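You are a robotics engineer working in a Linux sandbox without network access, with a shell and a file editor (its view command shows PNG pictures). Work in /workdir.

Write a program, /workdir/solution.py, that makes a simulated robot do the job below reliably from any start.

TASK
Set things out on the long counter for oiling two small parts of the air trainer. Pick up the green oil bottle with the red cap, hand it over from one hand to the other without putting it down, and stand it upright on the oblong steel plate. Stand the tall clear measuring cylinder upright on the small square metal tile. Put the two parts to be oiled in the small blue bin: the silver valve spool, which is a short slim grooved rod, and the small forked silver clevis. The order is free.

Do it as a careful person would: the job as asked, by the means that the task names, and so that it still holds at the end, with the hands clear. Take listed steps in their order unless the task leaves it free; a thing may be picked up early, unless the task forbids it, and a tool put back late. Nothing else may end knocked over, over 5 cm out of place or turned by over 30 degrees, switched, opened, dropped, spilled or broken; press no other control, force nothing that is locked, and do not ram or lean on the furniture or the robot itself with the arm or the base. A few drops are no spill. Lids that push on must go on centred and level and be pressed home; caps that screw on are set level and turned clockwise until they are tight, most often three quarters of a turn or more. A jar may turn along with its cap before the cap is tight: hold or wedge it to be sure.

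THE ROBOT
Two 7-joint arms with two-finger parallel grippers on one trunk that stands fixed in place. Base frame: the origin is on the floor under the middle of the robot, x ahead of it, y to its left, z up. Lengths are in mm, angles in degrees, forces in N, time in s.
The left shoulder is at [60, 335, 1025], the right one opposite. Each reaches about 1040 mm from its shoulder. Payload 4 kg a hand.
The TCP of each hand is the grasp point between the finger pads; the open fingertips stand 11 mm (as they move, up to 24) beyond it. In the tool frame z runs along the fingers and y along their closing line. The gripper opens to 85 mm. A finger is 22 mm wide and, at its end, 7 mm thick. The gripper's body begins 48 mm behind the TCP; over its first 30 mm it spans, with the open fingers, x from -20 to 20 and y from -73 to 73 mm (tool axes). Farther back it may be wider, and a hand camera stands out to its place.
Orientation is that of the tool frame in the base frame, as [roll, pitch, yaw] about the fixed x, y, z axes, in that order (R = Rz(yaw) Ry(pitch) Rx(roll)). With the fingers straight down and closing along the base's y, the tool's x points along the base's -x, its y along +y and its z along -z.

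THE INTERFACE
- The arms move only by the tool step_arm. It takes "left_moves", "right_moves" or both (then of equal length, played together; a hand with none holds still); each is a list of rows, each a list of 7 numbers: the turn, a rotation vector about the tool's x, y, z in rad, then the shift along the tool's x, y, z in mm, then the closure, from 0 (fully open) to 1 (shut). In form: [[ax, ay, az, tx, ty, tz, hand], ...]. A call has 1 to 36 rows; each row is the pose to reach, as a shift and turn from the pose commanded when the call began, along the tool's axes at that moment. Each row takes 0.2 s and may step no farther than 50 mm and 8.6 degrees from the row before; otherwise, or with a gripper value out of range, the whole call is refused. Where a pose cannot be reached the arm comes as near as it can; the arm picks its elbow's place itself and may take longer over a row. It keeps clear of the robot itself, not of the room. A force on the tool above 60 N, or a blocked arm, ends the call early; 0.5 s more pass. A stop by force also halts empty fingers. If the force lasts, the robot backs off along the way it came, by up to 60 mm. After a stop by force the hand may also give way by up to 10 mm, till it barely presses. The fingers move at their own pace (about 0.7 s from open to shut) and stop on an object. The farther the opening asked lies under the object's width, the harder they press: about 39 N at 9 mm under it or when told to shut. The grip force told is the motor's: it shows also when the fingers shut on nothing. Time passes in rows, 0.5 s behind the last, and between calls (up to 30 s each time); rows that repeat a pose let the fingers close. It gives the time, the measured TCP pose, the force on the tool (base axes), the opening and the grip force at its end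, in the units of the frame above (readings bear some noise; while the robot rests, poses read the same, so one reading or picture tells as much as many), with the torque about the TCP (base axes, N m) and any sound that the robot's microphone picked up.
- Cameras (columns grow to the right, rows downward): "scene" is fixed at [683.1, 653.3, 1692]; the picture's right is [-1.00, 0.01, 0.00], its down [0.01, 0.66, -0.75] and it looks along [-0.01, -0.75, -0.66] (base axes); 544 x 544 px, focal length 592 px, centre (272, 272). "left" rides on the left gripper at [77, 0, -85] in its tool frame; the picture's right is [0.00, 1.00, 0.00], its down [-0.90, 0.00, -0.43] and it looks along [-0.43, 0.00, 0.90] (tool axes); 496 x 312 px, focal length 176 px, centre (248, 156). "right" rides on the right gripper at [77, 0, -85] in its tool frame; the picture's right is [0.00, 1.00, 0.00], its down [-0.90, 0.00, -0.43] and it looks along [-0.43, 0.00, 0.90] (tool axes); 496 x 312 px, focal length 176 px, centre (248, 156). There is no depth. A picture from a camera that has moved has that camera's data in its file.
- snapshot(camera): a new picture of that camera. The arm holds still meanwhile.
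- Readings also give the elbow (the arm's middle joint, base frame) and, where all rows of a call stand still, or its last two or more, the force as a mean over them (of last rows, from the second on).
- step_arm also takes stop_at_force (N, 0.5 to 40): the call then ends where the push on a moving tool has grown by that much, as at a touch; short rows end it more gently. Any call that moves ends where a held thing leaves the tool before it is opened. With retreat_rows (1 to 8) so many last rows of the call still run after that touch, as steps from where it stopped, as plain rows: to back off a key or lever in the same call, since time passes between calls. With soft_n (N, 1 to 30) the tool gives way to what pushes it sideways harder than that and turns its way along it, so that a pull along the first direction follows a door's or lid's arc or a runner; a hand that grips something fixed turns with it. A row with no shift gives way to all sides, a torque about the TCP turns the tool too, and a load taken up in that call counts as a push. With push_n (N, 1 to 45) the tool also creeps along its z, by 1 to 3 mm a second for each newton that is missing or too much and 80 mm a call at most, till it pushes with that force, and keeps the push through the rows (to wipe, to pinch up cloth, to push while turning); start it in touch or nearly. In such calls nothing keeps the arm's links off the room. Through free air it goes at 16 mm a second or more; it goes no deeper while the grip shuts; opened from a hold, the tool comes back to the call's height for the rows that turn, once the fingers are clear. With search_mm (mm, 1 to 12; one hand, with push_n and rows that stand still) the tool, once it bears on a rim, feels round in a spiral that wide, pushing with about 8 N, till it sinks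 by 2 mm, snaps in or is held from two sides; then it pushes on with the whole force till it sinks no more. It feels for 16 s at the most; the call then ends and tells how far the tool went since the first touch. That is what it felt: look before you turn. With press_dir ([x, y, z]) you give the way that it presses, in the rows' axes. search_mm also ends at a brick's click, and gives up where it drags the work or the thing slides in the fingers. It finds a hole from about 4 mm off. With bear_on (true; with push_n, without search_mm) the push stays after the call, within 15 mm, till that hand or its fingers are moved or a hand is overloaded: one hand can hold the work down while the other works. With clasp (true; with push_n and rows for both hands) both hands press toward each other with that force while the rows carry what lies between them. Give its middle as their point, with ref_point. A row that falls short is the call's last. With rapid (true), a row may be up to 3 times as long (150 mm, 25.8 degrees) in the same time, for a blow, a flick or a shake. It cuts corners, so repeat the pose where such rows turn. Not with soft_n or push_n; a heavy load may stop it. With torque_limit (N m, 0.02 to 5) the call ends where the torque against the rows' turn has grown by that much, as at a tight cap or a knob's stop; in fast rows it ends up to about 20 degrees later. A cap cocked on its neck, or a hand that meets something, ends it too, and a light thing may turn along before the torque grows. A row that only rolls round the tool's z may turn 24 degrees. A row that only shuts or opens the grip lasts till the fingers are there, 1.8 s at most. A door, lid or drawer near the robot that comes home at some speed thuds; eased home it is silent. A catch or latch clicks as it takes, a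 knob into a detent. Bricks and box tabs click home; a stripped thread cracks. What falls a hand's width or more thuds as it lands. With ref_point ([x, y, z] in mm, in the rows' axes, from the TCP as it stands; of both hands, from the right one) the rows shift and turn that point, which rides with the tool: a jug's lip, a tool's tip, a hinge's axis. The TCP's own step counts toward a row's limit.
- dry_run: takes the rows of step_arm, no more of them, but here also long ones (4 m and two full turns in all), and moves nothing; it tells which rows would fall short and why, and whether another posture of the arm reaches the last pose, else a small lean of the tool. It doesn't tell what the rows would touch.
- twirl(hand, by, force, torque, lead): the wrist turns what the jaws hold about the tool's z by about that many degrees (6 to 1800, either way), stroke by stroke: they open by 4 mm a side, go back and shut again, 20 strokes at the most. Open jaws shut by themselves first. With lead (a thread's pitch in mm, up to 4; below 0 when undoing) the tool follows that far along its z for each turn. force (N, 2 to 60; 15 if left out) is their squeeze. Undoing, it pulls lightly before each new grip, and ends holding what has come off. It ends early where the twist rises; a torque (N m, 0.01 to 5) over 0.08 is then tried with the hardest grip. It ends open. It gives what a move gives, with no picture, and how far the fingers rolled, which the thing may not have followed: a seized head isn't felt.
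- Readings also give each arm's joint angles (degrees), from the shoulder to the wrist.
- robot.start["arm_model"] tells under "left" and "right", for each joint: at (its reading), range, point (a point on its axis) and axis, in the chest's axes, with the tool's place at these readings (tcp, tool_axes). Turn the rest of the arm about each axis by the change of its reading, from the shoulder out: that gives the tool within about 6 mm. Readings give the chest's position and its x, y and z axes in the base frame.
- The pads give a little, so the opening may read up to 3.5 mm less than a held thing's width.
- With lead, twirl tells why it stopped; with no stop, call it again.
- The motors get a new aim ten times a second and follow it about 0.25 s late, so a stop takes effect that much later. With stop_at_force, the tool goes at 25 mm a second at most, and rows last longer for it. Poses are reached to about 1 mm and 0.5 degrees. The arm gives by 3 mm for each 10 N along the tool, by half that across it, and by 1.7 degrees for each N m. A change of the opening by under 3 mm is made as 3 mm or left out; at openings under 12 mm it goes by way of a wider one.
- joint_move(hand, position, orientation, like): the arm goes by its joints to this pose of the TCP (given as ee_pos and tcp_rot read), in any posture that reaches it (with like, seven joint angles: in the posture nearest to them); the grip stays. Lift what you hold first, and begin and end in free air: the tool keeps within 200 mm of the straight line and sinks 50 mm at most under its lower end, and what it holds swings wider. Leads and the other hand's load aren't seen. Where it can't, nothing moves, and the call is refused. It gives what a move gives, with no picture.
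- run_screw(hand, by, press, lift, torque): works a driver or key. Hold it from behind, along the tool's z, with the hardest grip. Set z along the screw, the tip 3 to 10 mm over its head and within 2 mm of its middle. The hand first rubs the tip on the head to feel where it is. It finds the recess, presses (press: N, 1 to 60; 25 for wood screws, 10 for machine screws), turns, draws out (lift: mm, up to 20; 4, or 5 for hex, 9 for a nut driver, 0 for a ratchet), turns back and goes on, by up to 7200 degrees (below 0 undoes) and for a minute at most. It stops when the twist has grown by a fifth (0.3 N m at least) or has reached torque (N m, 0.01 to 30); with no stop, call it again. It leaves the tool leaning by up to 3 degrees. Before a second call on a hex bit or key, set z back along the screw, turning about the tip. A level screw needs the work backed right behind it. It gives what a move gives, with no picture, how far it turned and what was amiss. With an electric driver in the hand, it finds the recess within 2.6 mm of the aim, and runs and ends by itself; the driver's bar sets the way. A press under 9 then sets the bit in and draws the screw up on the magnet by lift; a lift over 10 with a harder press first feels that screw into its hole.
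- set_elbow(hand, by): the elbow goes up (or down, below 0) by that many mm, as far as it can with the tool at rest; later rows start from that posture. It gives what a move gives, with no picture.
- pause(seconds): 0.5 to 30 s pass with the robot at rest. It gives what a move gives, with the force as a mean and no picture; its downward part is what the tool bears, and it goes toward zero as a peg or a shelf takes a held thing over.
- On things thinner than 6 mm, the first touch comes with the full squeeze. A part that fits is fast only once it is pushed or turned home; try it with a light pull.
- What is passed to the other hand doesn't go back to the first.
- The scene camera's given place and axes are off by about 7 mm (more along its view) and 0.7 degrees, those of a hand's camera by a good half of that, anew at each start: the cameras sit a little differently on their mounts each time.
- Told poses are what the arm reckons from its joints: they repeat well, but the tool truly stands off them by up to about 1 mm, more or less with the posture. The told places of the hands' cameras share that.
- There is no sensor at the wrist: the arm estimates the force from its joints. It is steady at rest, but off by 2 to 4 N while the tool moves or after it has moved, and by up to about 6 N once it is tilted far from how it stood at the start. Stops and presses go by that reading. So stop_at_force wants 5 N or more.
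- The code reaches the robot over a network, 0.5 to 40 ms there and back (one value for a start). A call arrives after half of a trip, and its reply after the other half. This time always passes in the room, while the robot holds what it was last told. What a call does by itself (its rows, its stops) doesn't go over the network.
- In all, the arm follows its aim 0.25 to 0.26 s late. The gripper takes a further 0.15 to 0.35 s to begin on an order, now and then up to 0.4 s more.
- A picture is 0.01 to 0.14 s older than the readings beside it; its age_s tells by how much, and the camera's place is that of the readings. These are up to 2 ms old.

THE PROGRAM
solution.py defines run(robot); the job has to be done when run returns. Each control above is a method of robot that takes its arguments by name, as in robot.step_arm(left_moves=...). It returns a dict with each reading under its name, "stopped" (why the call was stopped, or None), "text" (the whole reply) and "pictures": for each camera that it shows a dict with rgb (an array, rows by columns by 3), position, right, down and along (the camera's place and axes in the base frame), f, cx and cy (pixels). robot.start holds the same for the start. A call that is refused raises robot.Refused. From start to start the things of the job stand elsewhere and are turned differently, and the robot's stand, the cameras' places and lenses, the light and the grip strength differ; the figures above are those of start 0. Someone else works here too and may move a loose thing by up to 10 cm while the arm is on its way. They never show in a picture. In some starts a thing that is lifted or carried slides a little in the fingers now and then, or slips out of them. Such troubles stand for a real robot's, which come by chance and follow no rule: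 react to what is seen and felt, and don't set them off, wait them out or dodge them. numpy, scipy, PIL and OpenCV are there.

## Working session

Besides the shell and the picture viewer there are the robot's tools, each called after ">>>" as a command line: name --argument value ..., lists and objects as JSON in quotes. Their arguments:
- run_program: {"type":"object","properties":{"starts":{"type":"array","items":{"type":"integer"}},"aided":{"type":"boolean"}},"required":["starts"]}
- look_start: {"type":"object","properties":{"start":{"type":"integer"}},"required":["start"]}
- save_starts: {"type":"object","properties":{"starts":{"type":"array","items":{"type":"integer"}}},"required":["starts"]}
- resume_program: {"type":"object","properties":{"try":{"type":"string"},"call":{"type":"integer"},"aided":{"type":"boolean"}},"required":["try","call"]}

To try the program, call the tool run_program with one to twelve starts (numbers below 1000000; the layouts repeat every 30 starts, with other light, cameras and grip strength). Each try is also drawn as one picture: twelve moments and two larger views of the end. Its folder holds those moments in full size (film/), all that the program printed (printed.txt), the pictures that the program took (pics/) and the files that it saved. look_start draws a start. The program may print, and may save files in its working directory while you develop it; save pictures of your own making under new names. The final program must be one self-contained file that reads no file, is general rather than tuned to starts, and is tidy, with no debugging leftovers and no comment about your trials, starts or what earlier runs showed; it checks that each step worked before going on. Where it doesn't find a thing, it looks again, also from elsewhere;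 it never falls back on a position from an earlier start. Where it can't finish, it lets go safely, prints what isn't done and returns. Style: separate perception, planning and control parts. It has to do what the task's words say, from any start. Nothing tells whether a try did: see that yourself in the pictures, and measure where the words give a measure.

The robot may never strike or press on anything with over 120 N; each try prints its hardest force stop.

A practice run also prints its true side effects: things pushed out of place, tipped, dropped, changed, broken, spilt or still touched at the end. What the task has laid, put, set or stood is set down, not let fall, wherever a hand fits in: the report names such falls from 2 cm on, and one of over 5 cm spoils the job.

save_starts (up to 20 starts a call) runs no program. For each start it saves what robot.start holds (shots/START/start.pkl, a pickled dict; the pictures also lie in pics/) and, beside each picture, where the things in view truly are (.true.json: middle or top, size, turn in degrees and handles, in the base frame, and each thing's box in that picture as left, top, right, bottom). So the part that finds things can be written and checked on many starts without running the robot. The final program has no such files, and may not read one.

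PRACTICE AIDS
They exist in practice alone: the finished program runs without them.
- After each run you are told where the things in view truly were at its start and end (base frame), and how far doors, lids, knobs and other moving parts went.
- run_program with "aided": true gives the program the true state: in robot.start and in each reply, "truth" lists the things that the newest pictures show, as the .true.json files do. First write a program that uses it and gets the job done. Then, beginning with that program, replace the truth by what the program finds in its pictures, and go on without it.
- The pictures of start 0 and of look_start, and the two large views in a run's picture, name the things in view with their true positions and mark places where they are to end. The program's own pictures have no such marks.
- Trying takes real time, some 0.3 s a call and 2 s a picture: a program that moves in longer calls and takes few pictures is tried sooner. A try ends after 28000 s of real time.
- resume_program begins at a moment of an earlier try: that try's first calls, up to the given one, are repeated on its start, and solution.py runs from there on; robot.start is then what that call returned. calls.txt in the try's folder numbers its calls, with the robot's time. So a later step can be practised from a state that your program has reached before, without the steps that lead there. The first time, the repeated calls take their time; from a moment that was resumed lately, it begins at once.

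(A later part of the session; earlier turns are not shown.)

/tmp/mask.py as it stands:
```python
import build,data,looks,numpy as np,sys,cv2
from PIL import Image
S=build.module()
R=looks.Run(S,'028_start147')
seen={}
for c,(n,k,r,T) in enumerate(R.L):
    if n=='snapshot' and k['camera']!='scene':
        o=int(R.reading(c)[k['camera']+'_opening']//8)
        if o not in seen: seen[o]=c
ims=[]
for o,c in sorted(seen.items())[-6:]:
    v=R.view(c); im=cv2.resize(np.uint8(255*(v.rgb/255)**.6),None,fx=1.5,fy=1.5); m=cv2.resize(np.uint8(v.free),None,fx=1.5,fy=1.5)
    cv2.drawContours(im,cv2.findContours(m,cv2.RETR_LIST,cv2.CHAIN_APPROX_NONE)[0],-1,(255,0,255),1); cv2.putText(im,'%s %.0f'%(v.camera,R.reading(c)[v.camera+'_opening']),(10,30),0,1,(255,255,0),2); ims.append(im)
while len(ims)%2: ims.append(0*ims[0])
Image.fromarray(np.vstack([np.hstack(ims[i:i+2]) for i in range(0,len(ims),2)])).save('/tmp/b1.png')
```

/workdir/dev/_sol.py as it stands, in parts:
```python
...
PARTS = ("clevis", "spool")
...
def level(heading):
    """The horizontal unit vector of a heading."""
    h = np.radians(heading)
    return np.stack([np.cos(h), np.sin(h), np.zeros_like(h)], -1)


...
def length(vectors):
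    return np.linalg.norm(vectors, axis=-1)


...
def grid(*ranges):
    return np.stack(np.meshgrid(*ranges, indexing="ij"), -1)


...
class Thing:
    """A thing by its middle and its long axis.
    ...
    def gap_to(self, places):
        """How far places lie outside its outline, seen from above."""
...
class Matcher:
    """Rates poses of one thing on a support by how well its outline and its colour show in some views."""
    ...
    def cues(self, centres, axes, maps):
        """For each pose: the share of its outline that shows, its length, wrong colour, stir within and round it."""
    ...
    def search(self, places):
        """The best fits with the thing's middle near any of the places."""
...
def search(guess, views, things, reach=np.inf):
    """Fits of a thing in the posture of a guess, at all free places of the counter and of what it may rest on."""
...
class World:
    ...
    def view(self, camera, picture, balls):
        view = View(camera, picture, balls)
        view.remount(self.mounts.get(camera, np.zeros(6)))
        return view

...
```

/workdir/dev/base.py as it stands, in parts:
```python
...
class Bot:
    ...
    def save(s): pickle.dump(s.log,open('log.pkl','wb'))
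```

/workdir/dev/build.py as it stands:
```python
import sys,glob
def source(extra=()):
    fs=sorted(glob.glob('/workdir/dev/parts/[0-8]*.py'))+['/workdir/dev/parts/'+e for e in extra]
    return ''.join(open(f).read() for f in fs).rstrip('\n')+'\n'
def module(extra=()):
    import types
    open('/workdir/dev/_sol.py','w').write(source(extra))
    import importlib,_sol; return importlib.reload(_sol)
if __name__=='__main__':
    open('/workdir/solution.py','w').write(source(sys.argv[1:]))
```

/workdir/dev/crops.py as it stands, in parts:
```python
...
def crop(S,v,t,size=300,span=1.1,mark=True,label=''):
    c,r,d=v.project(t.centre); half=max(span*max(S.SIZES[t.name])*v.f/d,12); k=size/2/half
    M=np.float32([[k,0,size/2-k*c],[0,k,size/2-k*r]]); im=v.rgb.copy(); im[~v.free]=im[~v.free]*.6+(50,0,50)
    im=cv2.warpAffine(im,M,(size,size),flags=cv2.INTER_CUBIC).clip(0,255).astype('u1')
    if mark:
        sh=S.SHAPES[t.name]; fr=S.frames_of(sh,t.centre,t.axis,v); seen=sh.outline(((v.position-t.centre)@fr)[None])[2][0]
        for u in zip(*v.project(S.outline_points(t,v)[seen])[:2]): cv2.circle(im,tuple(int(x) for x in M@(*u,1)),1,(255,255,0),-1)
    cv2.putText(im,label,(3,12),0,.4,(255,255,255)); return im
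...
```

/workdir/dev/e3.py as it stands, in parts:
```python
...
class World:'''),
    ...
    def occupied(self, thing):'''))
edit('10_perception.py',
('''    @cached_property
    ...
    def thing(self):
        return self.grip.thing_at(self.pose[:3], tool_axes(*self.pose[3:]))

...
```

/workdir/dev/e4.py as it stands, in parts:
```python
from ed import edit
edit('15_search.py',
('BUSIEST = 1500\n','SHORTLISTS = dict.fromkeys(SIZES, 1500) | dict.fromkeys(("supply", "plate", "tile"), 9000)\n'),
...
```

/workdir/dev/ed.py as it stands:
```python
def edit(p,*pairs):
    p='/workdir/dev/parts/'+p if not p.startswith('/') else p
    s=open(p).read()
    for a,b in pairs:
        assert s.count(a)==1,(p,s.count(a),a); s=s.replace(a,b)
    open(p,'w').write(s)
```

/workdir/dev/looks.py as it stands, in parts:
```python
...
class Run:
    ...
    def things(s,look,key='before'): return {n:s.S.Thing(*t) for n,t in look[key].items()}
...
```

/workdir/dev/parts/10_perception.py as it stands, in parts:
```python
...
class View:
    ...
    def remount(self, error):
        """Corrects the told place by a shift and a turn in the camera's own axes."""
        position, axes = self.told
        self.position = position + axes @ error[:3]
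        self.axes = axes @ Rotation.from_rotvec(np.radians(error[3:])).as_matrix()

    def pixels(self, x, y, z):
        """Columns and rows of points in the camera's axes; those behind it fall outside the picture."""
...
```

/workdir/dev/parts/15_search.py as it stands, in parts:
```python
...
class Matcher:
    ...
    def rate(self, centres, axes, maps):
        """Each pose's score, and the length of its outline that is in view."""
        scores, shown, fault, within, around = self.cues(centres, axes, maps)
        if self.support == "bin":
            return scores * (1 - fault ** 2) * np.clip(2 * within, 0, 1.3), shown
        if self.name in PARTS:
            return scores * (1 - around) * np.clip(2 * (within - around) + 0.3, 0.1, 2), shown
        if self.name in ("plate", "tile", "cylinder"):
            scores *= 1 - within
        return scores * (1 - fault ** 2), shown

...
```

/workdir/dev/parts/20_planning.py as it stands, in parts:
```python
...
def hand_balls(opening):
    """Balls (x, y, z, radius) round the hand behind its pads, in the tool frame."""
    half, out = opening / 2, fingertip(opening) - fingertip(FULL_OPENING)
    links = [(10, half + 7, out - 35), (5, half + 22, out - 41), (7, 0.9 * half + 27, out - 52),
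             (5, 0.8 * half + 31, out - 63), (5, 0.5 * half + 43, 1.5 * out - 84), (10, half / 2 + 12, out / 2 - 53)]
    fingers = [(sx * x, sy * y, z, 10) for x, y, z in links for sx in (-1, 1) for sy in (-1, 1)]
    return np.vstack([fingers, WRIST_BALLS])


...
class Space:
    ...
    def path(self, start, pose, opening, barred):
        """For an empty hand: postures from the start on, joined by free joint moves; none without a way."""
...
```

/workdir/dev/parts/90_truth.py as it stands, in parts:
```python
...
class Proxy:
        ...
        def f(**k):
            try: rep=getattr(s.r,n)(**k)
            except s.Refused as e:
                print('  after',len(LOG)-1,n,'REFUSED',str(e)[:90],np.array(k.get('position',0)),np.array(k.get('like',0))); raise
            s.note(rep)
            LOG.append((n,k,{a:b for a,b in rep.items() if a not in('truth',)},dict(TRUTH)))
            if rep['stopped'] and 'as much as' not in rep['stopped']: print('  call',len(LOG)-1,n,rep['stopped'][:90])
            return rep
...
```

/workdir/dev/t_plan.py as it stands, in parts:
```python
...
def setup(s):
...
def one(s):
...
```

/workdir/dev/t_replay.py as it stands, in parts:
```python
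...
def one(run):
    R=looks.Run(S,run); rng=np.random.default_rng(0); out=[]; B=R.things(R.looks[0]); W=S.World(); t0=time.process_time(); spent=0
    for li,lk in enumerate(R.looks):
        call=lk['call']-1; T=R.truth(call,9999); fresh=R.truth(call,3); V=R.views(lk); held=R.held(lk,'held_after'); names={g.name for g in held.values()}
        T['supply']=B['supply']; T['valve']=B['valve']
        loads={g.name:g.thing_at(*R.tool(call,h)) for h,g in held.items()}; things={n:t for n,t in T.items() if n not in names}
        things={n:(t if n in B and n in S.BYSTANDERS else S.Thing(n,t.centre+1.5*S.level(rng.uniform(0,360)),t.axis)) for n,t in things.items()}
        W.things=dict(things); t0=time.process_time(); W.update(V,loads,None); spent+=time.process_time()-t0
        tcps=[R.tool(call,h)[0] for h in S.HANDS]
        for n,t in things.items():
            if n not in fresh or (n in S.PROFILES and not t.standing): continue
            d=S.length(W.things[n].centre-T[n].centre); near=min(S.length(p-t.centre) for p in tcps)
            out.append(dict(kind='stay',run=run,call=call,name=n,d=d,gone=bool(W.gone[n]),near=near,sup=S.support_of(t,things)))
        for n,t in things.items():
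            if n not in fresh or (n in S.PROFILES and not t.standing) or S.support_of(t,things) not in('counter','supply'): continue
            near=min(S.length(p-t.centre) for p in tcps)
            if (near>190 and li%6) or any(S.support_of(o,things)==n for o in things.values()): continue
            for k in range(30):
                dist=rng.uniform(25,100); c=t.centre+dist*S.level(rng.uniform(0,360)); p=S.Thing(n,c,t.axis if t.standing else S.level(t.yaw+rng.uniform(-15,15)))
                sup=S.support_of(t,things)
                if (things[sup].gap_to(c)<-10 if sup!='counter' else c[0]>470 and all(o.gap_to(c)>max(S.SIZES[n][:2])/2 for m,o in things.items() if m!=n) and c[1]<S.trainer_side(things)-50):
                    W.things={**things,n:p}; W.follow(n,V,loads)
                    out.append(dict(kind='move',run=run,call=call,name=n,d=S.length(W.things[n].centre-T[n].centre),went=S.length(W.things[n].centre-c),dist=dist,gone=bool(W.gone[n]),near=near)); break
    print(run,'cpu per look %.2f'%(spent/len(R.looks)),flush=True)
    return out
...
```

View /tmp/b1.png

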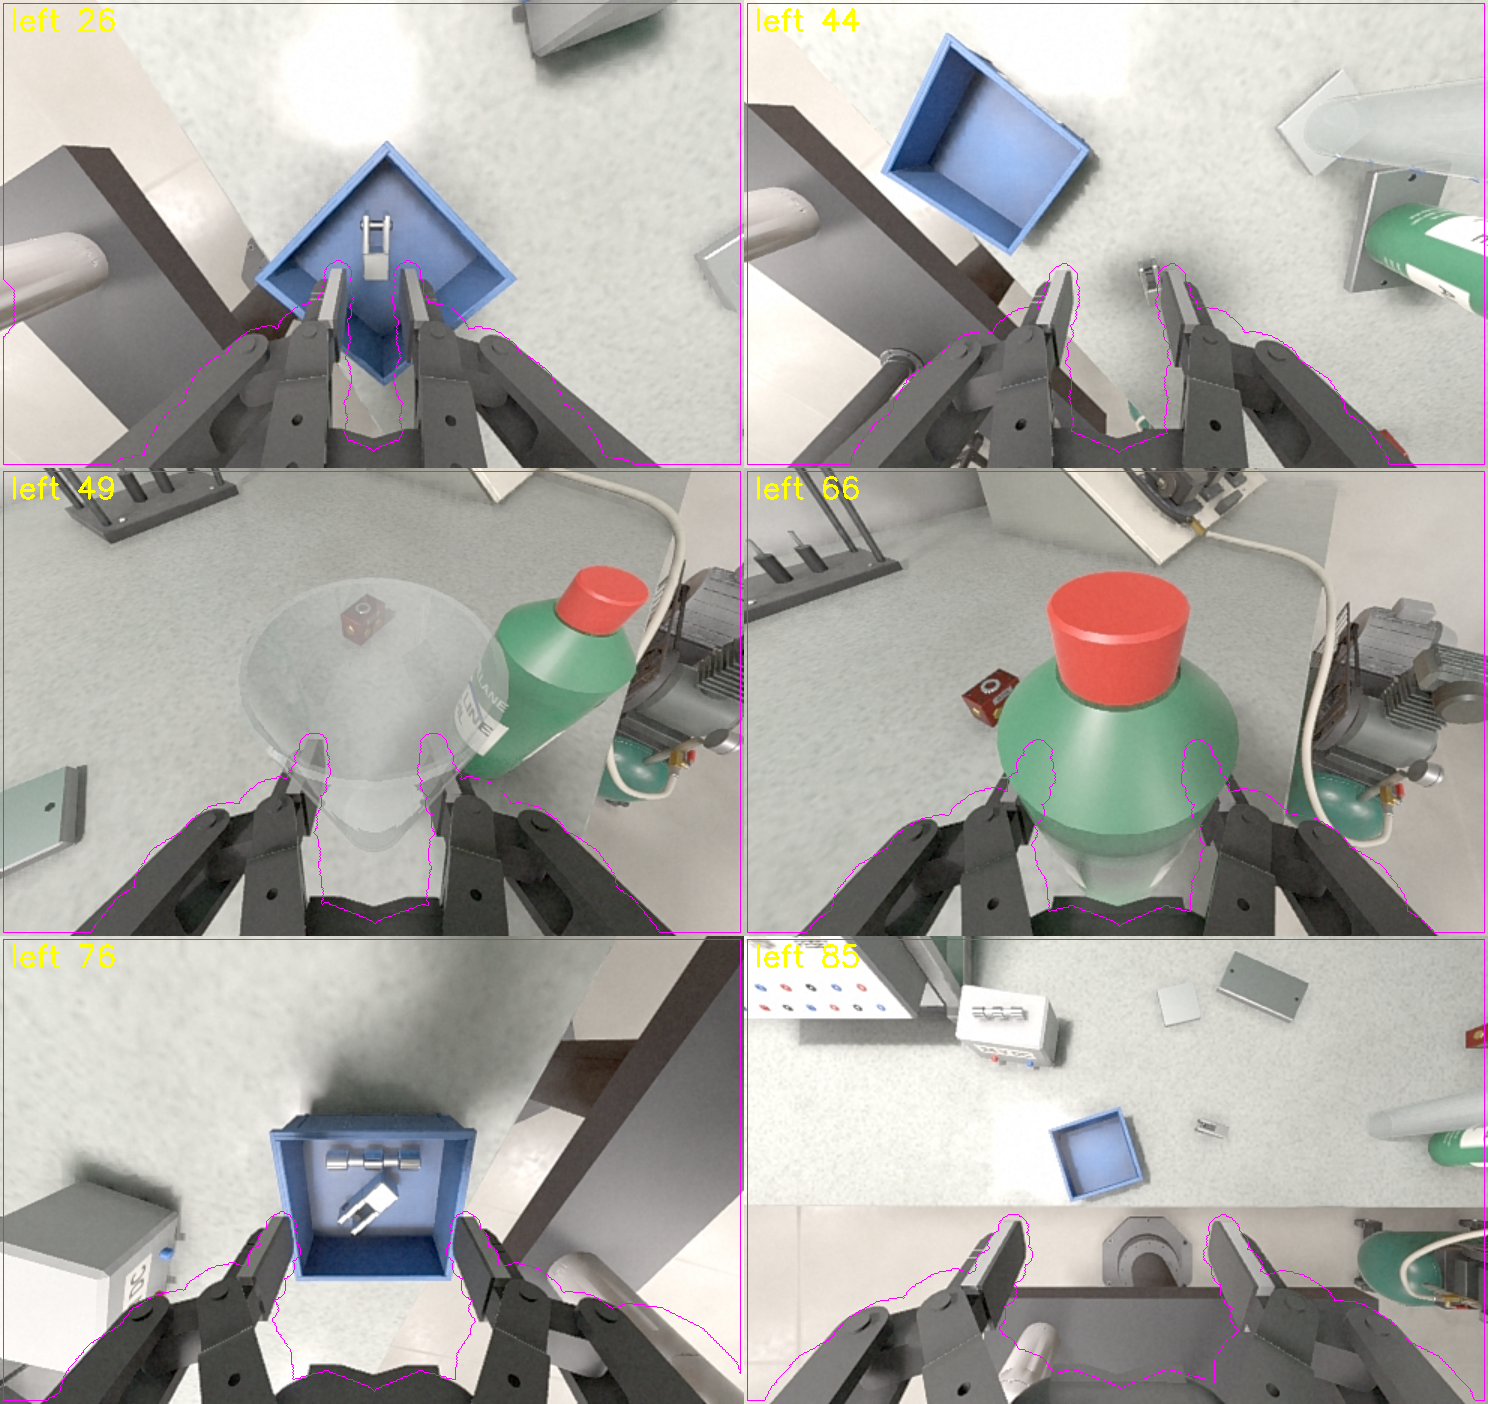

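```bash
cd /workdir/dev; export OMP_NUM_THREADS=1 OPENBLAS_NUM_THREADS=1; cat > /tmp/sp.py <<'E'
import build,data,looks,numpy as np,sys,glob,os,pickle
S=build.module()
np.set_printoptions(precision=2,suppress=True,linewidth=200)
runs=[os.path.basename(d) for d in sorted(glob.glob('/workdir/runs/02[0-8]_*')) if os.path.exists(d+'/looks.pkl') and d[-12:]!='027_start115' and '/024' not in d and '/026' not in d][int(sys.argv[1])::2]
for run in runs:
    R=looks.Run(S,run); th=R.things(R.looks[0]); lookcalls={c for l in R.looks for c in range(l['call']-3,l['call'])}
    calls=[i for i,(n,k,r,T) in enumerate(R.L) if n=='snapshot' and i not in lookcalls]
    groups=[];g=[]
    for c in calls:
        g.append(c)
        if R.L[c][1]['camera']=='scene': groups.append(g); g=[]
    for g in groups:
        V=[R.view(c) for c in g]; T=R.L[g[-1]][3]
        l=[l for l in R.looks if l['call']>g[-1]]
        th=R.things(l[0]) if l else th
        th.pop('spool',None); box=th['supply']
        area=S.grid(np.arange(-70,71,4.),np.arange(-70,71,4.),[0]).reshape(-1,3)+box.centre; area=area[box.gap_to(area)<0]; area[:,2]=983
        m=S.Matcher(S.Thing('spool',area.mean(0),S.level(0.)),V,th,'supply'); fits=m.search(area); f=max(fits,key=lambda f:f.weight,default=None)
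        on=T['spool']['centre'][2]>975
        if f: cu=np.array([float(x[0]) for x in m.cues(f.thing.centre[None],f.thing.axis[None],m.fine)])
        print(run,g[-1],'ON' if on else 'off','%.3f w %.3f err %.0f'%(f.score,f.weight,S.length(f.thing.centre-T['spool']['centre'])) if f else '0',cu if f else '',flush=True)
E
(PYTHONPATH=.:$PYTHONPATH python3 /tmp/sp.py 0 > /tmp/o1 2>&1 &  PYTHONPATH=.:$PYTHONPATH python3 /tmp/sp.py 1 > /tmp/o2 2>&1; wait); cat /tmp/o1 /tmp/o2 | grep ON | sort -k4 -n | head -16; cat /tmp/o1 /tmp/o2 | grep -c ON;  cat /tmp/o1 /tmp/o2 | grep off | sort -k4 -nr | head -10;  cat /tmp/o1 /tmp/o2 | grep -c off; tail -n 3 /tmp/o1
```

```text
028_start146 313 ON 0.171 w 0.103 err 2 [  0.2  454.06   0.     0.9    0.37]
028_start146 17 ON 0.173 w 0.104 err 2 [  0.2  452.69   0.     0.91   0.37]
021_start64 17 ON 0.195 w 0.118 err 3 [  0.27 460.97   0.     0.81   0.38]
028_start144 145 ON 0.203 w 0.092 err 3 [  0.31 250.41   0.     0.88   0.44]
028_start144 17 ON 0.203 w 0.092 err 3 [  0.3  250.19   0.     0.88   0.43]
021_start70 17 ON 0.217 w 0.133 err 2 [  0.26 476.62   0.     0.84   0.35]
027_start110 17 ON 0.217 w 0.131 err 2 [  0.3  458.85   0.     0.87   0.41]
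028_start144 163 ON 0.236 w 0.116 err 2 [  0.3  291.88   0.     0.9    0.4 ]
028_start144 35 ON 0.240 w 0.118 err 2 [  0.3  291.81   0.     0.9    0.39]
028_start145 17 ON 0.240 w 0.152 err 0 [  0.2  520.05   0.     0.87   0.24]
028_start141 17 ON 0.242 w 0.159 err 1 [  0.18 570.94   0.     0.84   0.17]
028_start115 17 ON 0.246 w 0.151 err 1 [  0.26 477.31   0.     0.88   0.33]
028_start142 17 ON 0.249 w 0.170 err 1 [  0.19 645.85   0.     0.88   0.21]
020_start62 17 ON 0.254 w 0.160 err 1 [  0.23 511.84   0.     0.83   0.25]
023_start92 17 ON 0.254 w 0.162 err 2 [  0.21 532.62   0.     0.78   0.18]
023_start95 17 ON 0.255 w 0.143 err 1 [  0.2  382.27   0.     0.86   0.21]
88
027_start110 288 off 0.084 w 0.051 err 487 [  0.1  456.79   0.     0.79   0.32]
028_start145 390 off 0.072 w 0.046 err 411 [  0.08 516.65   0.     0.66   0.22]
028_start145 344 off 0.072 w 0.045 err 405 [  0.1  506.76   0.     0.56   0.23]
027_start118 330 off 0.069 w 0.046 err 197 [  0.09 608.8    0.     0.41   0.12]
020_start49 320 off 0.068 w 0.045 err 169 [  0.1  588.15   0.     0.58   0.25]
025_start100 373 off 0.067 w 0.043 err 393 [  0.08 530.51   0.     0.6    0.22]
025_start100 353 off 0.064 w 0.041 err 378 [  0.08 534.21   0.01   0.52   0.19]
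7
028_start146 17 ON 0.173 w 0.104 err 2 [  0.2  452.69   0.     0.91   0.37]
028_start146 313 ON 0.171 w 0.103 err 2 [  0.2  454.06   0.     0.9    0.37]
028_start148 17 ON 0.317 w 0.209 err 0 [  0.21 579.76   0.     0.87   0.13]
```

```bash
cd /workdir/dev; export OMP_NUM_THREADS=1 OPENBLAS_NUM_THREADS=1; python3 - <<'E'
from ed import edit
edit('15_search.py',
('''        if self.name in PARTS:
            return scores * (1 - around) *''','''        if self.support == "supply":  # its edges run close round a part and mark it down
            scores *= 1.25
        if self.name in PARTS:
            return scores * (1 - around) *'''))
edit('10_perception.py',
('''        self.axes = axes @ Rotation.from_rotvec(np.radians(error[3:])).as_matrix()
''','''        self.axes = axes @ Rotation.from_rotvec(np.radians(error[3:])).as_matrix()
        vars(self).pop("free", None)
'''))
E
cat t_plan.py; python3 show.py 028_start146 55 100 cylinder | grep -v snap | cut -c1-220
```

```text
import build,truth,time,sys,numpy as np
S=build.module(); np.set_printoptions(precision=0,suppress=True,linewidth=200)
def setup(s):
    d,seen=truth.load(s); T={}
    for n,t in seen.items():
        if n in truth.NAMES and 'centre' in t: T[truth.NAMES[n]]=S.Thing(truth.NAMES[n],np.array(t['centre'],float),S.UP if truth.NAMES[n] in S.PROFILES else S.level(float(t['yaw'])))
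    if 'bin' not in T and 'bin blue' in seen: T['bin']=S.Thing('bin',np.array([*seen['bin blue']['top'][:2],925.]),S.level(float(seen['bin blue']['yaw'])))
    if 'bin' not in T:
        import show; t=show.log('005_start1')[19][3]['bin']; T['bin']=S.Thing('bin',np.array(t['centre'],float),S.level(float(t['yaw'])))
    sp=T['spool'].centre
    T['supply']=S.Thing('supply',np.array([*sp[:2],937.5]),S.level(-98.))
    T.setdefault('valve',S.Thing('valve',np.array([sp[0],sp[1]-800,918]),S.level(-90.)))
    return {h:S.Arm(d['arm_model'][h],np.array(d['chest position'])) for h in S.HANDS},T
def one(s):
    arms,T=setup(s); P=S.Planner(arms,T); todo=list(S.GOALS); out=f'{s}: '; t0=time.time()
    parked={h:np.vstack(arms[h].balls(arms[h].inverse(S.PARKED[h]),85)) for h in S.HANDS}
    def haul(h,g,a,b,sup):
        sp=P.space(h,g.name,parked[S.OTHER[h]]); q=arms[h].inverse(a); t=time.time(); r=sp.haul(q,a,b,g,sup)
        if r is None: return ' NOHAUL'
        hgt=r[:,2]-g.hang(r[:,4])-900; over=T['bin'].gap_to(r[:,:3])<10
        return ' [%.0f z%.0f%s]'%(S.length(np.diff(r[:,:3],axis=0)).sum(),hgt.max(),' over %.0f-%.0f'%(hgt[over].min(),hgt[over].max()) if sup=='bin' else '')
    while todo:
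        c=P.next_take(todo)
        if not c: out+=' STUCK '+str(todo); break
        n=c.grip.name; h=c.hand; g=c.grip; out+=f' | {n[:3]} {h[0]} {c.score:.0f}'; d=P.draw(h,P.things[n]); a=S.raised(c.pose+d,g.lift); out+=' DRAW%.0f'%S.length(d) if S.length(d) else ''
        if c.aside: l=P.stand(h,g,c.aside); out+=' ASIDE %s'%c.aside.centre[:2]+haul(h,g,a,g.hovering(l.pose),None); P=P.having(c.aside); continue
        if c.leave.hand!=h:
            m=P.meeting(c,a)
            if not m: out+=' NOMEET'; break
            out+=' h%.0f meet %.0f'%(g.height,m.score)+haul(h,g,a,m.pose,None)
            b=g.thing_at(m.pose[:3],S.tool_axes(*m.pose[3:])); ob=np.vstack(arms[h].balls(arms[h].inverse(m.pose),g.width)); h=S.OTHER[h]
            r=P.take_over(h,g,b,ob); g=r.grip
            if not r: out+=' NOREC'; break
            out+=' rec %.0f %.0f p%.0f'%(r.score,r.pose[3],r.pose[4]); a=r.pose
        if n in S.PROFILES: l=P.onto_goal(h,g,a[3]); out+=haul(h,g,a,g.hovering(l.pose),S.GOALS[n])
        else: l=P.into_bin(h,g,a[3]); out+=' drop %.0f'%(l.pose[2]-903-g.hang(l.pose[4]))+haul(h,g,a,g.hovering(l.pose),'bin')
        th=g.thing_at(l.pose[:3],S.tool_axes(*l.pose[3:]))
        if n in S.PARTS: th=S.Thing(n,np.array([*th.centre[:2],903+S.SIZES[n][2]/2]),S.level(th.yaw))
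        P=P.having(th); todo.remove(n)
    return out+' %.0fs'%(time.time()-t0)
if __name__=='__main__':
    from multiprocessing import Pool
    with Pool(2) as p:
        for o in p.imap(one,[int(a) for a in sys.argv[1:]] or range(20)): print(o)
58 joint l t103 [ 541.3  -73.3 1039.7] [-58.1 -39.9] F [ 0.8  0.6 -1.5] o 83.7 0.0   | [ 600. -122.  985.] y-142 t0 age0
62 step_ l t106 [ 574.1 -102.6 1013.8] [-58.  -39.7] F [ 1.   0.3 -1.9] o 83.7 0.0   | [ 600. -122.  985.] y-142 t0 age0
66 step_ l t109 [ 597.9 -120.5  994.7] [-57.8 -40.7] F [ 1.3  2.3 -2. ] o 83.7 0.1   | [ 600. -122.  985.] y-142 t0 age0
67 step_ l t110 [ 597.8 -120.4  994.7] [-57.8 -40.7] F [ 1.3  2.3 -2. ] o 52.9 0.2   | [ 600. -122.  985.] y-142 t0 age0
68 step_ l t112 [ 597.6 -120.6  994.8] [-57.7 -40.7] F [ 1.4  2.2 -1.4] o 48.9 43.1   | [ 600. -122.  985.] y-142 t0 age0
69 step_ l t113 [ 597.5 -121.  1023.5] [-57.9 -39.9] F [ 0.8  0.9 -3.8] o 49.1 43.3   | [ 600. -123. 1000.] y-143 t8 age0
73 step_ l t117 [ 653.2 -104.  1043.9] [-57.8 -36.2] F [ 0.8  0.4 -2.3] o 49.1 42.6   | [ 656. -106. 1021.] y-138 t8 age0
77 step_ l t120 [ 697.4  -96.1 1072.7] [-58.  -33.7] F [ 0.5  0.2 -2.8] o 49.1 43.3   | [ 701.  -98. 1049.] y-136 t8 age0
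81 step_ l t124 [ 775.8  -82.1 1072.6] [-58.  -29.3] F [-0.2  0.4 -3.3] o 49.1 43.3   | [ 779.  -84. 1049.] y-131 t8 age0
85 step_ l t127 [ 766.1    7.2 1072.7] [-57.9 -24.1] F [-2.3 -1.  -3. ] o 49.1 42.4   | [ 769.    6. 1050.] y-127 t8 age0
89 step_ l t129 [ 762.5   40.7 1072.1] [-58.  -22.2] F [-1.6  0.6 -3.9] o 49.1 43.0   | [ 766.   39. 1049.] y-125 t8 age0
93 step_ l t132 [ 763.4   41.2 1042.1] [-58.  -22.2] F [-0.5  0.1 -3.6] o 49.1 42.9   | [ 767.   40. 1019.] y-125 t8 age0
94 step_ l t139 [ 762.9   41.5 1019.5] [-58.  -22.1] F [-0.8 -0.5 -0.9] o 49.1 43.2 stopped in row 29 (left hand): the force on the tool changed by as muc  | [766.  40. 996.] y-125 t8 age0
95 step_ l t140 [ 762.9   41.5 1019.5] [-58.  -22.1] F [-0.8 -0.4 -1.6] o 83.2 0.1   | [777.  36. 994.] y-125 t0 age0
96 step_ l t143 [ 696.    68.8 1064.4] [-57.8 -22.7] F [-1.6 -0.5 -2.8] o 83.2 0.0   | [777.  36. 994.] y-125 t0 age0
100 joint l t148 [ 503.4  200.5 1180.5] [-41.6 -28.1] F [ 0.5  0.1 -1. ] o 83.2 0.1   | [777.  36. 994.] y-125 t0 age0
```

```bash
cd /workdir/dev; export OMP_NUM_THREADS=1 OPENBLAS_NUM_THREADS=1; python3 build.py 90_truth.py; time python3 t_plan.py 2>&1 | cut -c1-250; cat tilts.py
```

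```text
0:  | bot l 18 h88 meet 16 [89 z50] rec 8 56 p14 [388 z50] | cyl r 30 [578 z50] | cle l 25 drop 0 [245 z52 over 52-52] | spo l -0 drop 11 [463 z89 over 52-52] 10s
multiprocessing.pool.RemoteTraceback: 
"""
Traceback (most recent call last):
  File "/workdir/dev/t_plan.py", line 15, in one
    arms,T=setup(s); P=S.Planner(arms,T); todo=list(S.GOALS); out=f'{s}: '; t0=time.time()
           ~~~~~^^^
  File "/workdir/dev/t_plan.py", line 9, in setup
    import show; t=show.log('005_start1')[19][3]['bin']; T['bin']=S.Thing('bin',np.array(t['centre'],float),S.level(float(t['yaw'])))
                   ~~~~~~~~^^^^^^^^^^^^^^
  File "/workdir/dev/show.py", line 3, in log
    def log(run): return pickle.load(open(glob.glob(f'/workdir/runs/{run}*/log.pkl')[0],'rb'))
                                          ~~~~~~~~~~~~~~~~~~~~~~~~~~~~~~~~~~~~~~~~~~^^^
IndexError: list index out of range
"""

The above exception was the direct cause of the following exception:

Traceback (most recent call last):
  File "/workdir/dev/t_plan.py", line 44, in <module>
    for o in p.imap(one,[int(a) for a in sys.argv[1:]] or range(20)): print(o)
             ~~~~~~^^^^^^^^^^^^^^^^^^^^^^^^^^^^^^^^^^^^^^^^^^^^^^^^^
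IndexError: list index out of range
import sys,pickle,show,glob,os,numpy as np
from scipy.spatial.transform import Rotation
def tool(r,h): return np.array(r[h+'_ee_pos']),Rotation.from_euler('xyz',r[h+'_tcp_rot'],degrees=True).as_matrix()
tl=lambda a: np.degrees(np.arccos(np.clip(a[2],-1,1)))
for r in [os.path.basename(x) for a in sys.argv[1:] for x in sorted(glob.glob('/workdir/runs/'+a))]:
    if not os.path.exists(f'/workdir/runs/{r}/looks.pkl'): continue
    L=show.pickle.load(open(f'/workdir/runs/{r}/log.pkl','rb')); K=pickle.load(open(f'/workdir/runs/{r}/looks.pkl','rb')); first={}; rows={}
    for k in K:
        c=k['call']-1; rd=[l[2] for l in L[:c+1] if 'left_ee_pos' in l[2]][-1]; T=L[c][3]
        for h in('left','right'):
            g=k['held'].get(h)
            if not g or g[0] not in('bottle','cylinder'): first.pop(h,None); continue
            first.setdefault(h,(g,c)); g0,c0=first[h]; g1=k['held_after'][h]; p,A=tool(rd,h)
            t=T[g[0]]
            rows.setdefault((c0,h,g[0]),[]).append((t['tilt'],tl(A@g0[3]),tl(A@g1[3]),np.array(t['centre'])-(p+A@g0[2]),np.array(t['centre'])-(p+A@g1[2])))
    for key,v in rows.items():
        d=max(abs(a-b) for a,b,*_ in v); e=max(abs(a-c) for a,b,c,*_ in v)
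        last=v[-1]
        if d>1.5 or e>1.5 or max(np.linalg.norm(x[3]) for x in v)>4 or max(np.linalg.norm(x[4]) for x in v)>4:
            print(r[:11],*key,'true tilt in hand %.0f est err %.0f'%(d,e),'| true shift',last[3],'est err',last[4],'max %.0f'%max(np.linalg.norm(x[4]) for x in v))
real	0m11.044s
user	0m19.372s
sys	0m1.313s
```

```bash
cd /workdir/dev; export OMP_NUM_THREADS=1 OPENBLAS_NUM_THREADS=1; python3 - <<'E'
s=open('t_plan.py').read()
a=s.index('def setup(s):'); b=s.index('def one(s):')
s=s[:a]+'''def setup(s):
    import glob,os,looks
    run=[os.path.basename(d) for d in sorted(glob.glob('/workdir/runs/02[0-9]_*')) if int(d.split('start')[1])%30==s%30 and '/024' not in d and '/026' not in d and '027_start115' not in d and '028_start144' not in d][-1]
    R=looks.Run(S,run); return R.arms,R.things(R.looks[0])
'''+s[b:].replace('range(20)','range(30)')
open('t_plan.py','w').write(s)
E
time python3 t_plan.py 2>&1 | cut -c1-250
```

```text
0:  | bot l 18 h88 meet 16 [88 z50] rec 11 71 p18 [389 z50] | cyl r 30 [601 z50] | cle l 25 drop 0 [244 z52 over 52-52] | spo l -3 drop 11 [463 z89 over 52-52] 11s
1:  | bot l 8 DRAW31 h88 meet 21 [66 z50] rec 9 76 p18 [208 z50] | cyl r 36 [261 z50] | cle l 16 drop -0 [503 z52 over 52-52] | spo l -1 drop 11 [236 z89 over 52-52] 12s
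2:  | bot r 7 ASIDE [ 755. -140.] [687 z50] | bot l 7 h88 meet 15 [132 z50] rec 8 75 p22 [424 z50] | cyl r 33 [113 z50] | cle l 21 drop -0 [310 z52 over 52-52] | spo l -1 drop 6 [294 z89 over 52-52] 25s
3:  | bot l 6 DRAW37 h88 meet 20 [168 z50] rec 9 64 p18 [171 z50] | cyl r 34 [622 z50] | cle l 24 drop 0 [428 z52 over 52-52] | spo l -1 drop 11 [245 z89 over 52-52] 10s
4:  | cyl l 32 [382 z50] | bot l -3 DRAW75 h88 meet 20 [119 z50] rec 9 64 p18 [173 z50] | cle l 18 drop -0 [177 z52 over 52-52] | spo l 0 drop 6 [293 z89 over 52-52] 9s
5:  | bot l 18 h88 meet 20 [60 z50] rec 15 93 p18 [291 z50] | cyl l 36 [596 z50] | cle l 19 drop 0 [179 z52 over 52-52] | spo l 1 drop 11 [327 z89 over 52-52] 13s
6:  | cyl l 36 [605 z50] | bot r 11 h88 meet 19 [223 z50] rec 11 -91 p22 [152 z50] | cle r 21 drop -0 [168 z52 over 52-52] | spo l -1 drop 11 [451 z89 over 52-52] 9s
7:  | bot r 17 h88 meet 23 [123 z50] rec 13 -47 p18 [151 z50] | cyl l 34 [269 z50] | cle l 12 drop -0 [171 z52 over 52-52] | spo l 10 drop 6 [396 z89 over 52-52] 9s
8:  | cle r 21 drop -0 [245 z52 over 52-52] | bot r -3 h35 meet 13 [357 z50] rec 5 -47 p22 [215 z50] | cyl r 36 [283 z50] | spo l -3 drop 6 [425 z89 over 52-52] 8s
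9:  | cle l 23 drop 0 [225 z52 over 52-52] | cyl l 36 [214 z50] | bot l 9 DRAW25 h88 meet 18 [182 z50] rec 9 76 p18 [202 z50] | spo l 6 drop 11 [273 z89 over 52-52] 10s
10:  | bot r 2 h35 meet 8 [485 z50] rec 5 -27 p22 [98 z50] | cyl l 36 [176 z50] | cle r 22 drop 6 [486 z52 over 52-52] | spo l -1 drop 6 [372 z89 over 52-52] 11s
11:  | bot r 14 h88 meet 12 [449 z50] rec 11 -37 p18 [167 z50] | cyl l 36 [322 z50] | cle l 18 drop 0 [382 z52 over 52-52] | spo l -6 drop 11 [328 z89 over 52-52] 11s
12:  | cyl l 33 [223 z50] | bot l 18 h88 meet 15 [63 z50] rec 10 71 p18 [470 z50] | cle r 24 drop 0 [474 z52 over 52-52] | spo l 0 drop 11 [341 z89 over 52-52] 11s
13:  | bot r 19 h88 meet 20 [184 z75] rec 16 -91 p18 [103 z50] | cyl l 36 [606 z50] | cle l 18 drop -0 [176 z52 over 52-52] | spo l -0 drop 11 [517 z89 over 52-52] 10s
14:  | cyl l 35 [403 z50] | bot l 19 h88 meet 18 [250 z50] rec 9 88 p18 [168 z50] | cle l 19 drop 0 [187 z52 over 52-52] | spo l 5 drop 11 [253 z89 over 52-52] 12s
15:  | cyl r 33 [349 z50] | bot l 7 DRAW35 h88 meet 21 [85 z50] rec 9 63 p18 [204 z50] | cle r 5 drop 16 [363 z52 over 52-52] | spo l -13 drop 16 [269 z89 over 52-52] 12s
16:  | cyl l 32 [290 z50] | bot l 14 h88 meet 16 [83 z50] rec 7 71 p18 [393 z50] | cle l 21 drop 0 [226 z52 over 52-52] | spo l 3 drop 11 [235 z89 over 52-52] 9s
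17:  | bot r 13 h88 meet 13 [238 z50] rec 11 -42 p18 [143 z50] | cyl l 28 [106 z50] | cle l 25 drop 0 [220 z52 over 52-52] | spo l 2 drop 11 [471 z89 over 52-52] 10s
18:  | cyl l 36 [418 z50] | cle l 21 drop 0 [317 z52 over 52-52] | bot r 15 h88 meet 22 [109 z50] rec 14 -42 p18 [164 z50] | spo l 8 drop 11 [226 z89 over 52-52] 11s
19:  | cyl r 35 [635 z50] | bot l 14 h88 meet 17 [231 z50] rec 10 86 p18 [251 z50] | cle r 22 drop 0 [247 z52 over 52-52] | spo l 2 drop 11 [415 z89 over 52-52] 11s
20:  | bot r -1 h88 meet 6 [536 z75] rec 3 -95 p22 [121 z50] | cyl l 36 [371 z50] | cle r 25 drop 0 [369 z52 over 52-52] | spo l 1 drop 11 [493 z89 over 52-52] 9s
21:  | cyl l 35 [211 z50] | bot r -2 h35 meet 21 [168 z50] rec 5 -47 p22 [132 z50] | cle r 19 drop 6 [552 z52 over 52-52] | spo l -0 drop 11 [286 z89 over 52-52] 10s
22:  | bot r 15 ASIDE [ 530. -420.] [250 z50] | bot l 15 h88 meet 24 [89 z50] rec 9 64 p18 [108 z50] | cyl l 36 [171 z50] | cle r 21 drop 0 [166 z52 over 52-52] | spo l -2 drop 11 [431 z89 over 52-52] 12s
23:  | cle l 25 drop 0 [196 z52 over 52-52] | bot r 19 h88 meet 21 [151 z50] rec 12 -36 p18 [104 z50] | cyl l 35 [419 z50] | spo l 7 drop 11 [387 z89 over 52-52] 10s
24:  | bot l 18 h88 meet 20 [112 z50] rec 10 63 p18 [233 z50] | cyl l 36 [330 z50] | cle l 27 drop 0 [417 z52 over 52-52] | spo l 6 drop 11 [268 z89 over 52-52] 9s
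25:  | cle r 21 drop -0 [239 z52 over 52-52] | cyl l 36 [340 z50] | bot l 19 h88 meet 19 [70 z50] rec 8 57 p14 [323 z50] | spo l -2 drop 6 [552 z89 over 52-52] 8s
26:  | cyl l 36 [353 z50] | bot r 8 h88 meet 18 [325 z50] rec 11 -95 p22 [101 z50] | cle r 34 drop 0 [259 z52 over 52-52] | spo l -1 drop 11 [411 z89 over 51-52] 8s
27:  | cyl l 36 [417 z50] | bot l 19 h88 meet 18 [238 z50] rec 9 76 p18 [187 z50] | cle l 20 drop 0 [243 z52 over 52-52] | spo l 4 drop 11 [278 z89 over 52-52] 12s
28:  | cyl l 36 [142 z50] | bot l 12 DRAW12 h88 meet 17 [42 z50] rec 8 64 p18 [359 z50] | cle r 26 drop 0 [625 z52 over 52-52] | spo l -0 drop 11 [352 z89 over 52-52] 8s
29:  | cyl l 36 [377 z50] | cle l 19 drop 6 [279 z52 over 52-52] | bot r 19 h88 meet 20 [194 z50] rec 15 -90 p18 [142 z50] | spo l 5 drop 11 [206 z89 over 52-52] 12s
real	2m49.502s
user	4m55.166s
sys	0m23.374s
```

```bash
cd /workdir/dev; export OMP_NUM_THREADS=1 OPENBLAS_NUM_THREADS=1; sed -i 's/(7, 0.9 \* half + 27, out - 52)/(5, 0.9 * half + 27, out - 52)/' parts/20_planning.py; python3 t_plan.py 15 21 22 11 2>&1 | cut -c1-250; PYTHONPATH=.:$PYTHONPATH python3 /tmp/mask.py; python3 -c "
from PIL import Image
im=Image.open('/tmp/b1.png'); w,h=im.size; im.crop((0,h//3+200,w,2*h//3)).save('/tmp/b2.png')"; python3 build.py 90_truth.py
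```

```text
15:  | cyl r 33 [349 z50] | bot l 7 DRAW35 h88 meet 21 [85 z50] rec 9 63 p18 [204 z50] | cle r 5 drop 16 [363 z52 over 52-52] | spo l -13 drop 16 [269 z89 over 52-52] 11s
21:  | cyl l 35 [211 z50] | bot r -2 h35 meet 21 [168 z50] rec 5 -47 p22 [132 z50] | cle r 19 drop 6 [552 z52 over 52-52] | spo l -0 drop 11 [286 z89 over 52-52] 10s
22:  | bot r 15 ASIDE [ 530. -420.] [250 z50] | bot l 15 h88 meet 24 [89 z50] rec 7 57 p18 [108 z50] | cyl l 36 [171 z50] | cle r 21 drop 0 [166 z52 over 52-52] | spo l -2 drop 11 [431 z89 over 52-52] 13s
11:  | bot r 14 h88 meet 12 [449 z50] rec 11 -37 p18 [167 z50] | cyl l 36 [322 z50] | cle l 18 drop 0 [382 z52 over 52-52] | spo l -6 drop 11 [328 z89 over 52-52] 10s
```

View /tmp/b2.png

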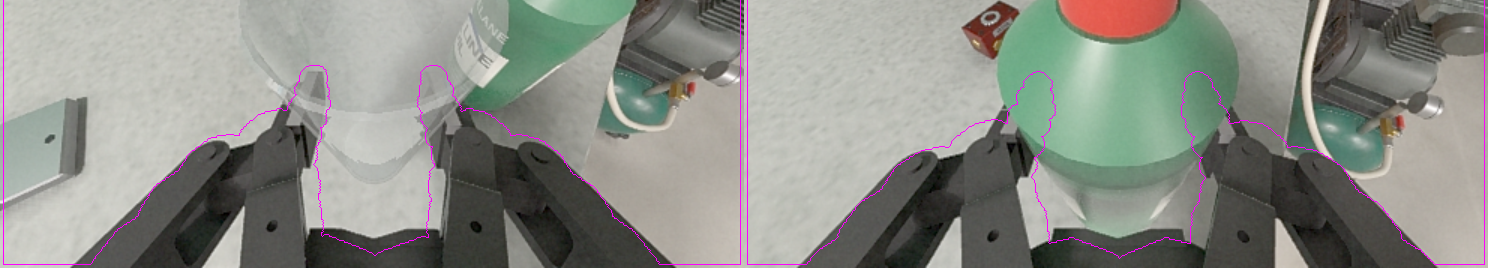

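```bash
cd /workdir/dev; sed -i 's/(5, 0.9 \* half + 27, out - 52)/(7, 0.9 * half + 27, out - 52)/' parts/20_planning.py; python3 build.py 90_truth.py; df -h /workdir | tail -1
```

```text
/dev/vda        252G   26G   56G  32% /
```

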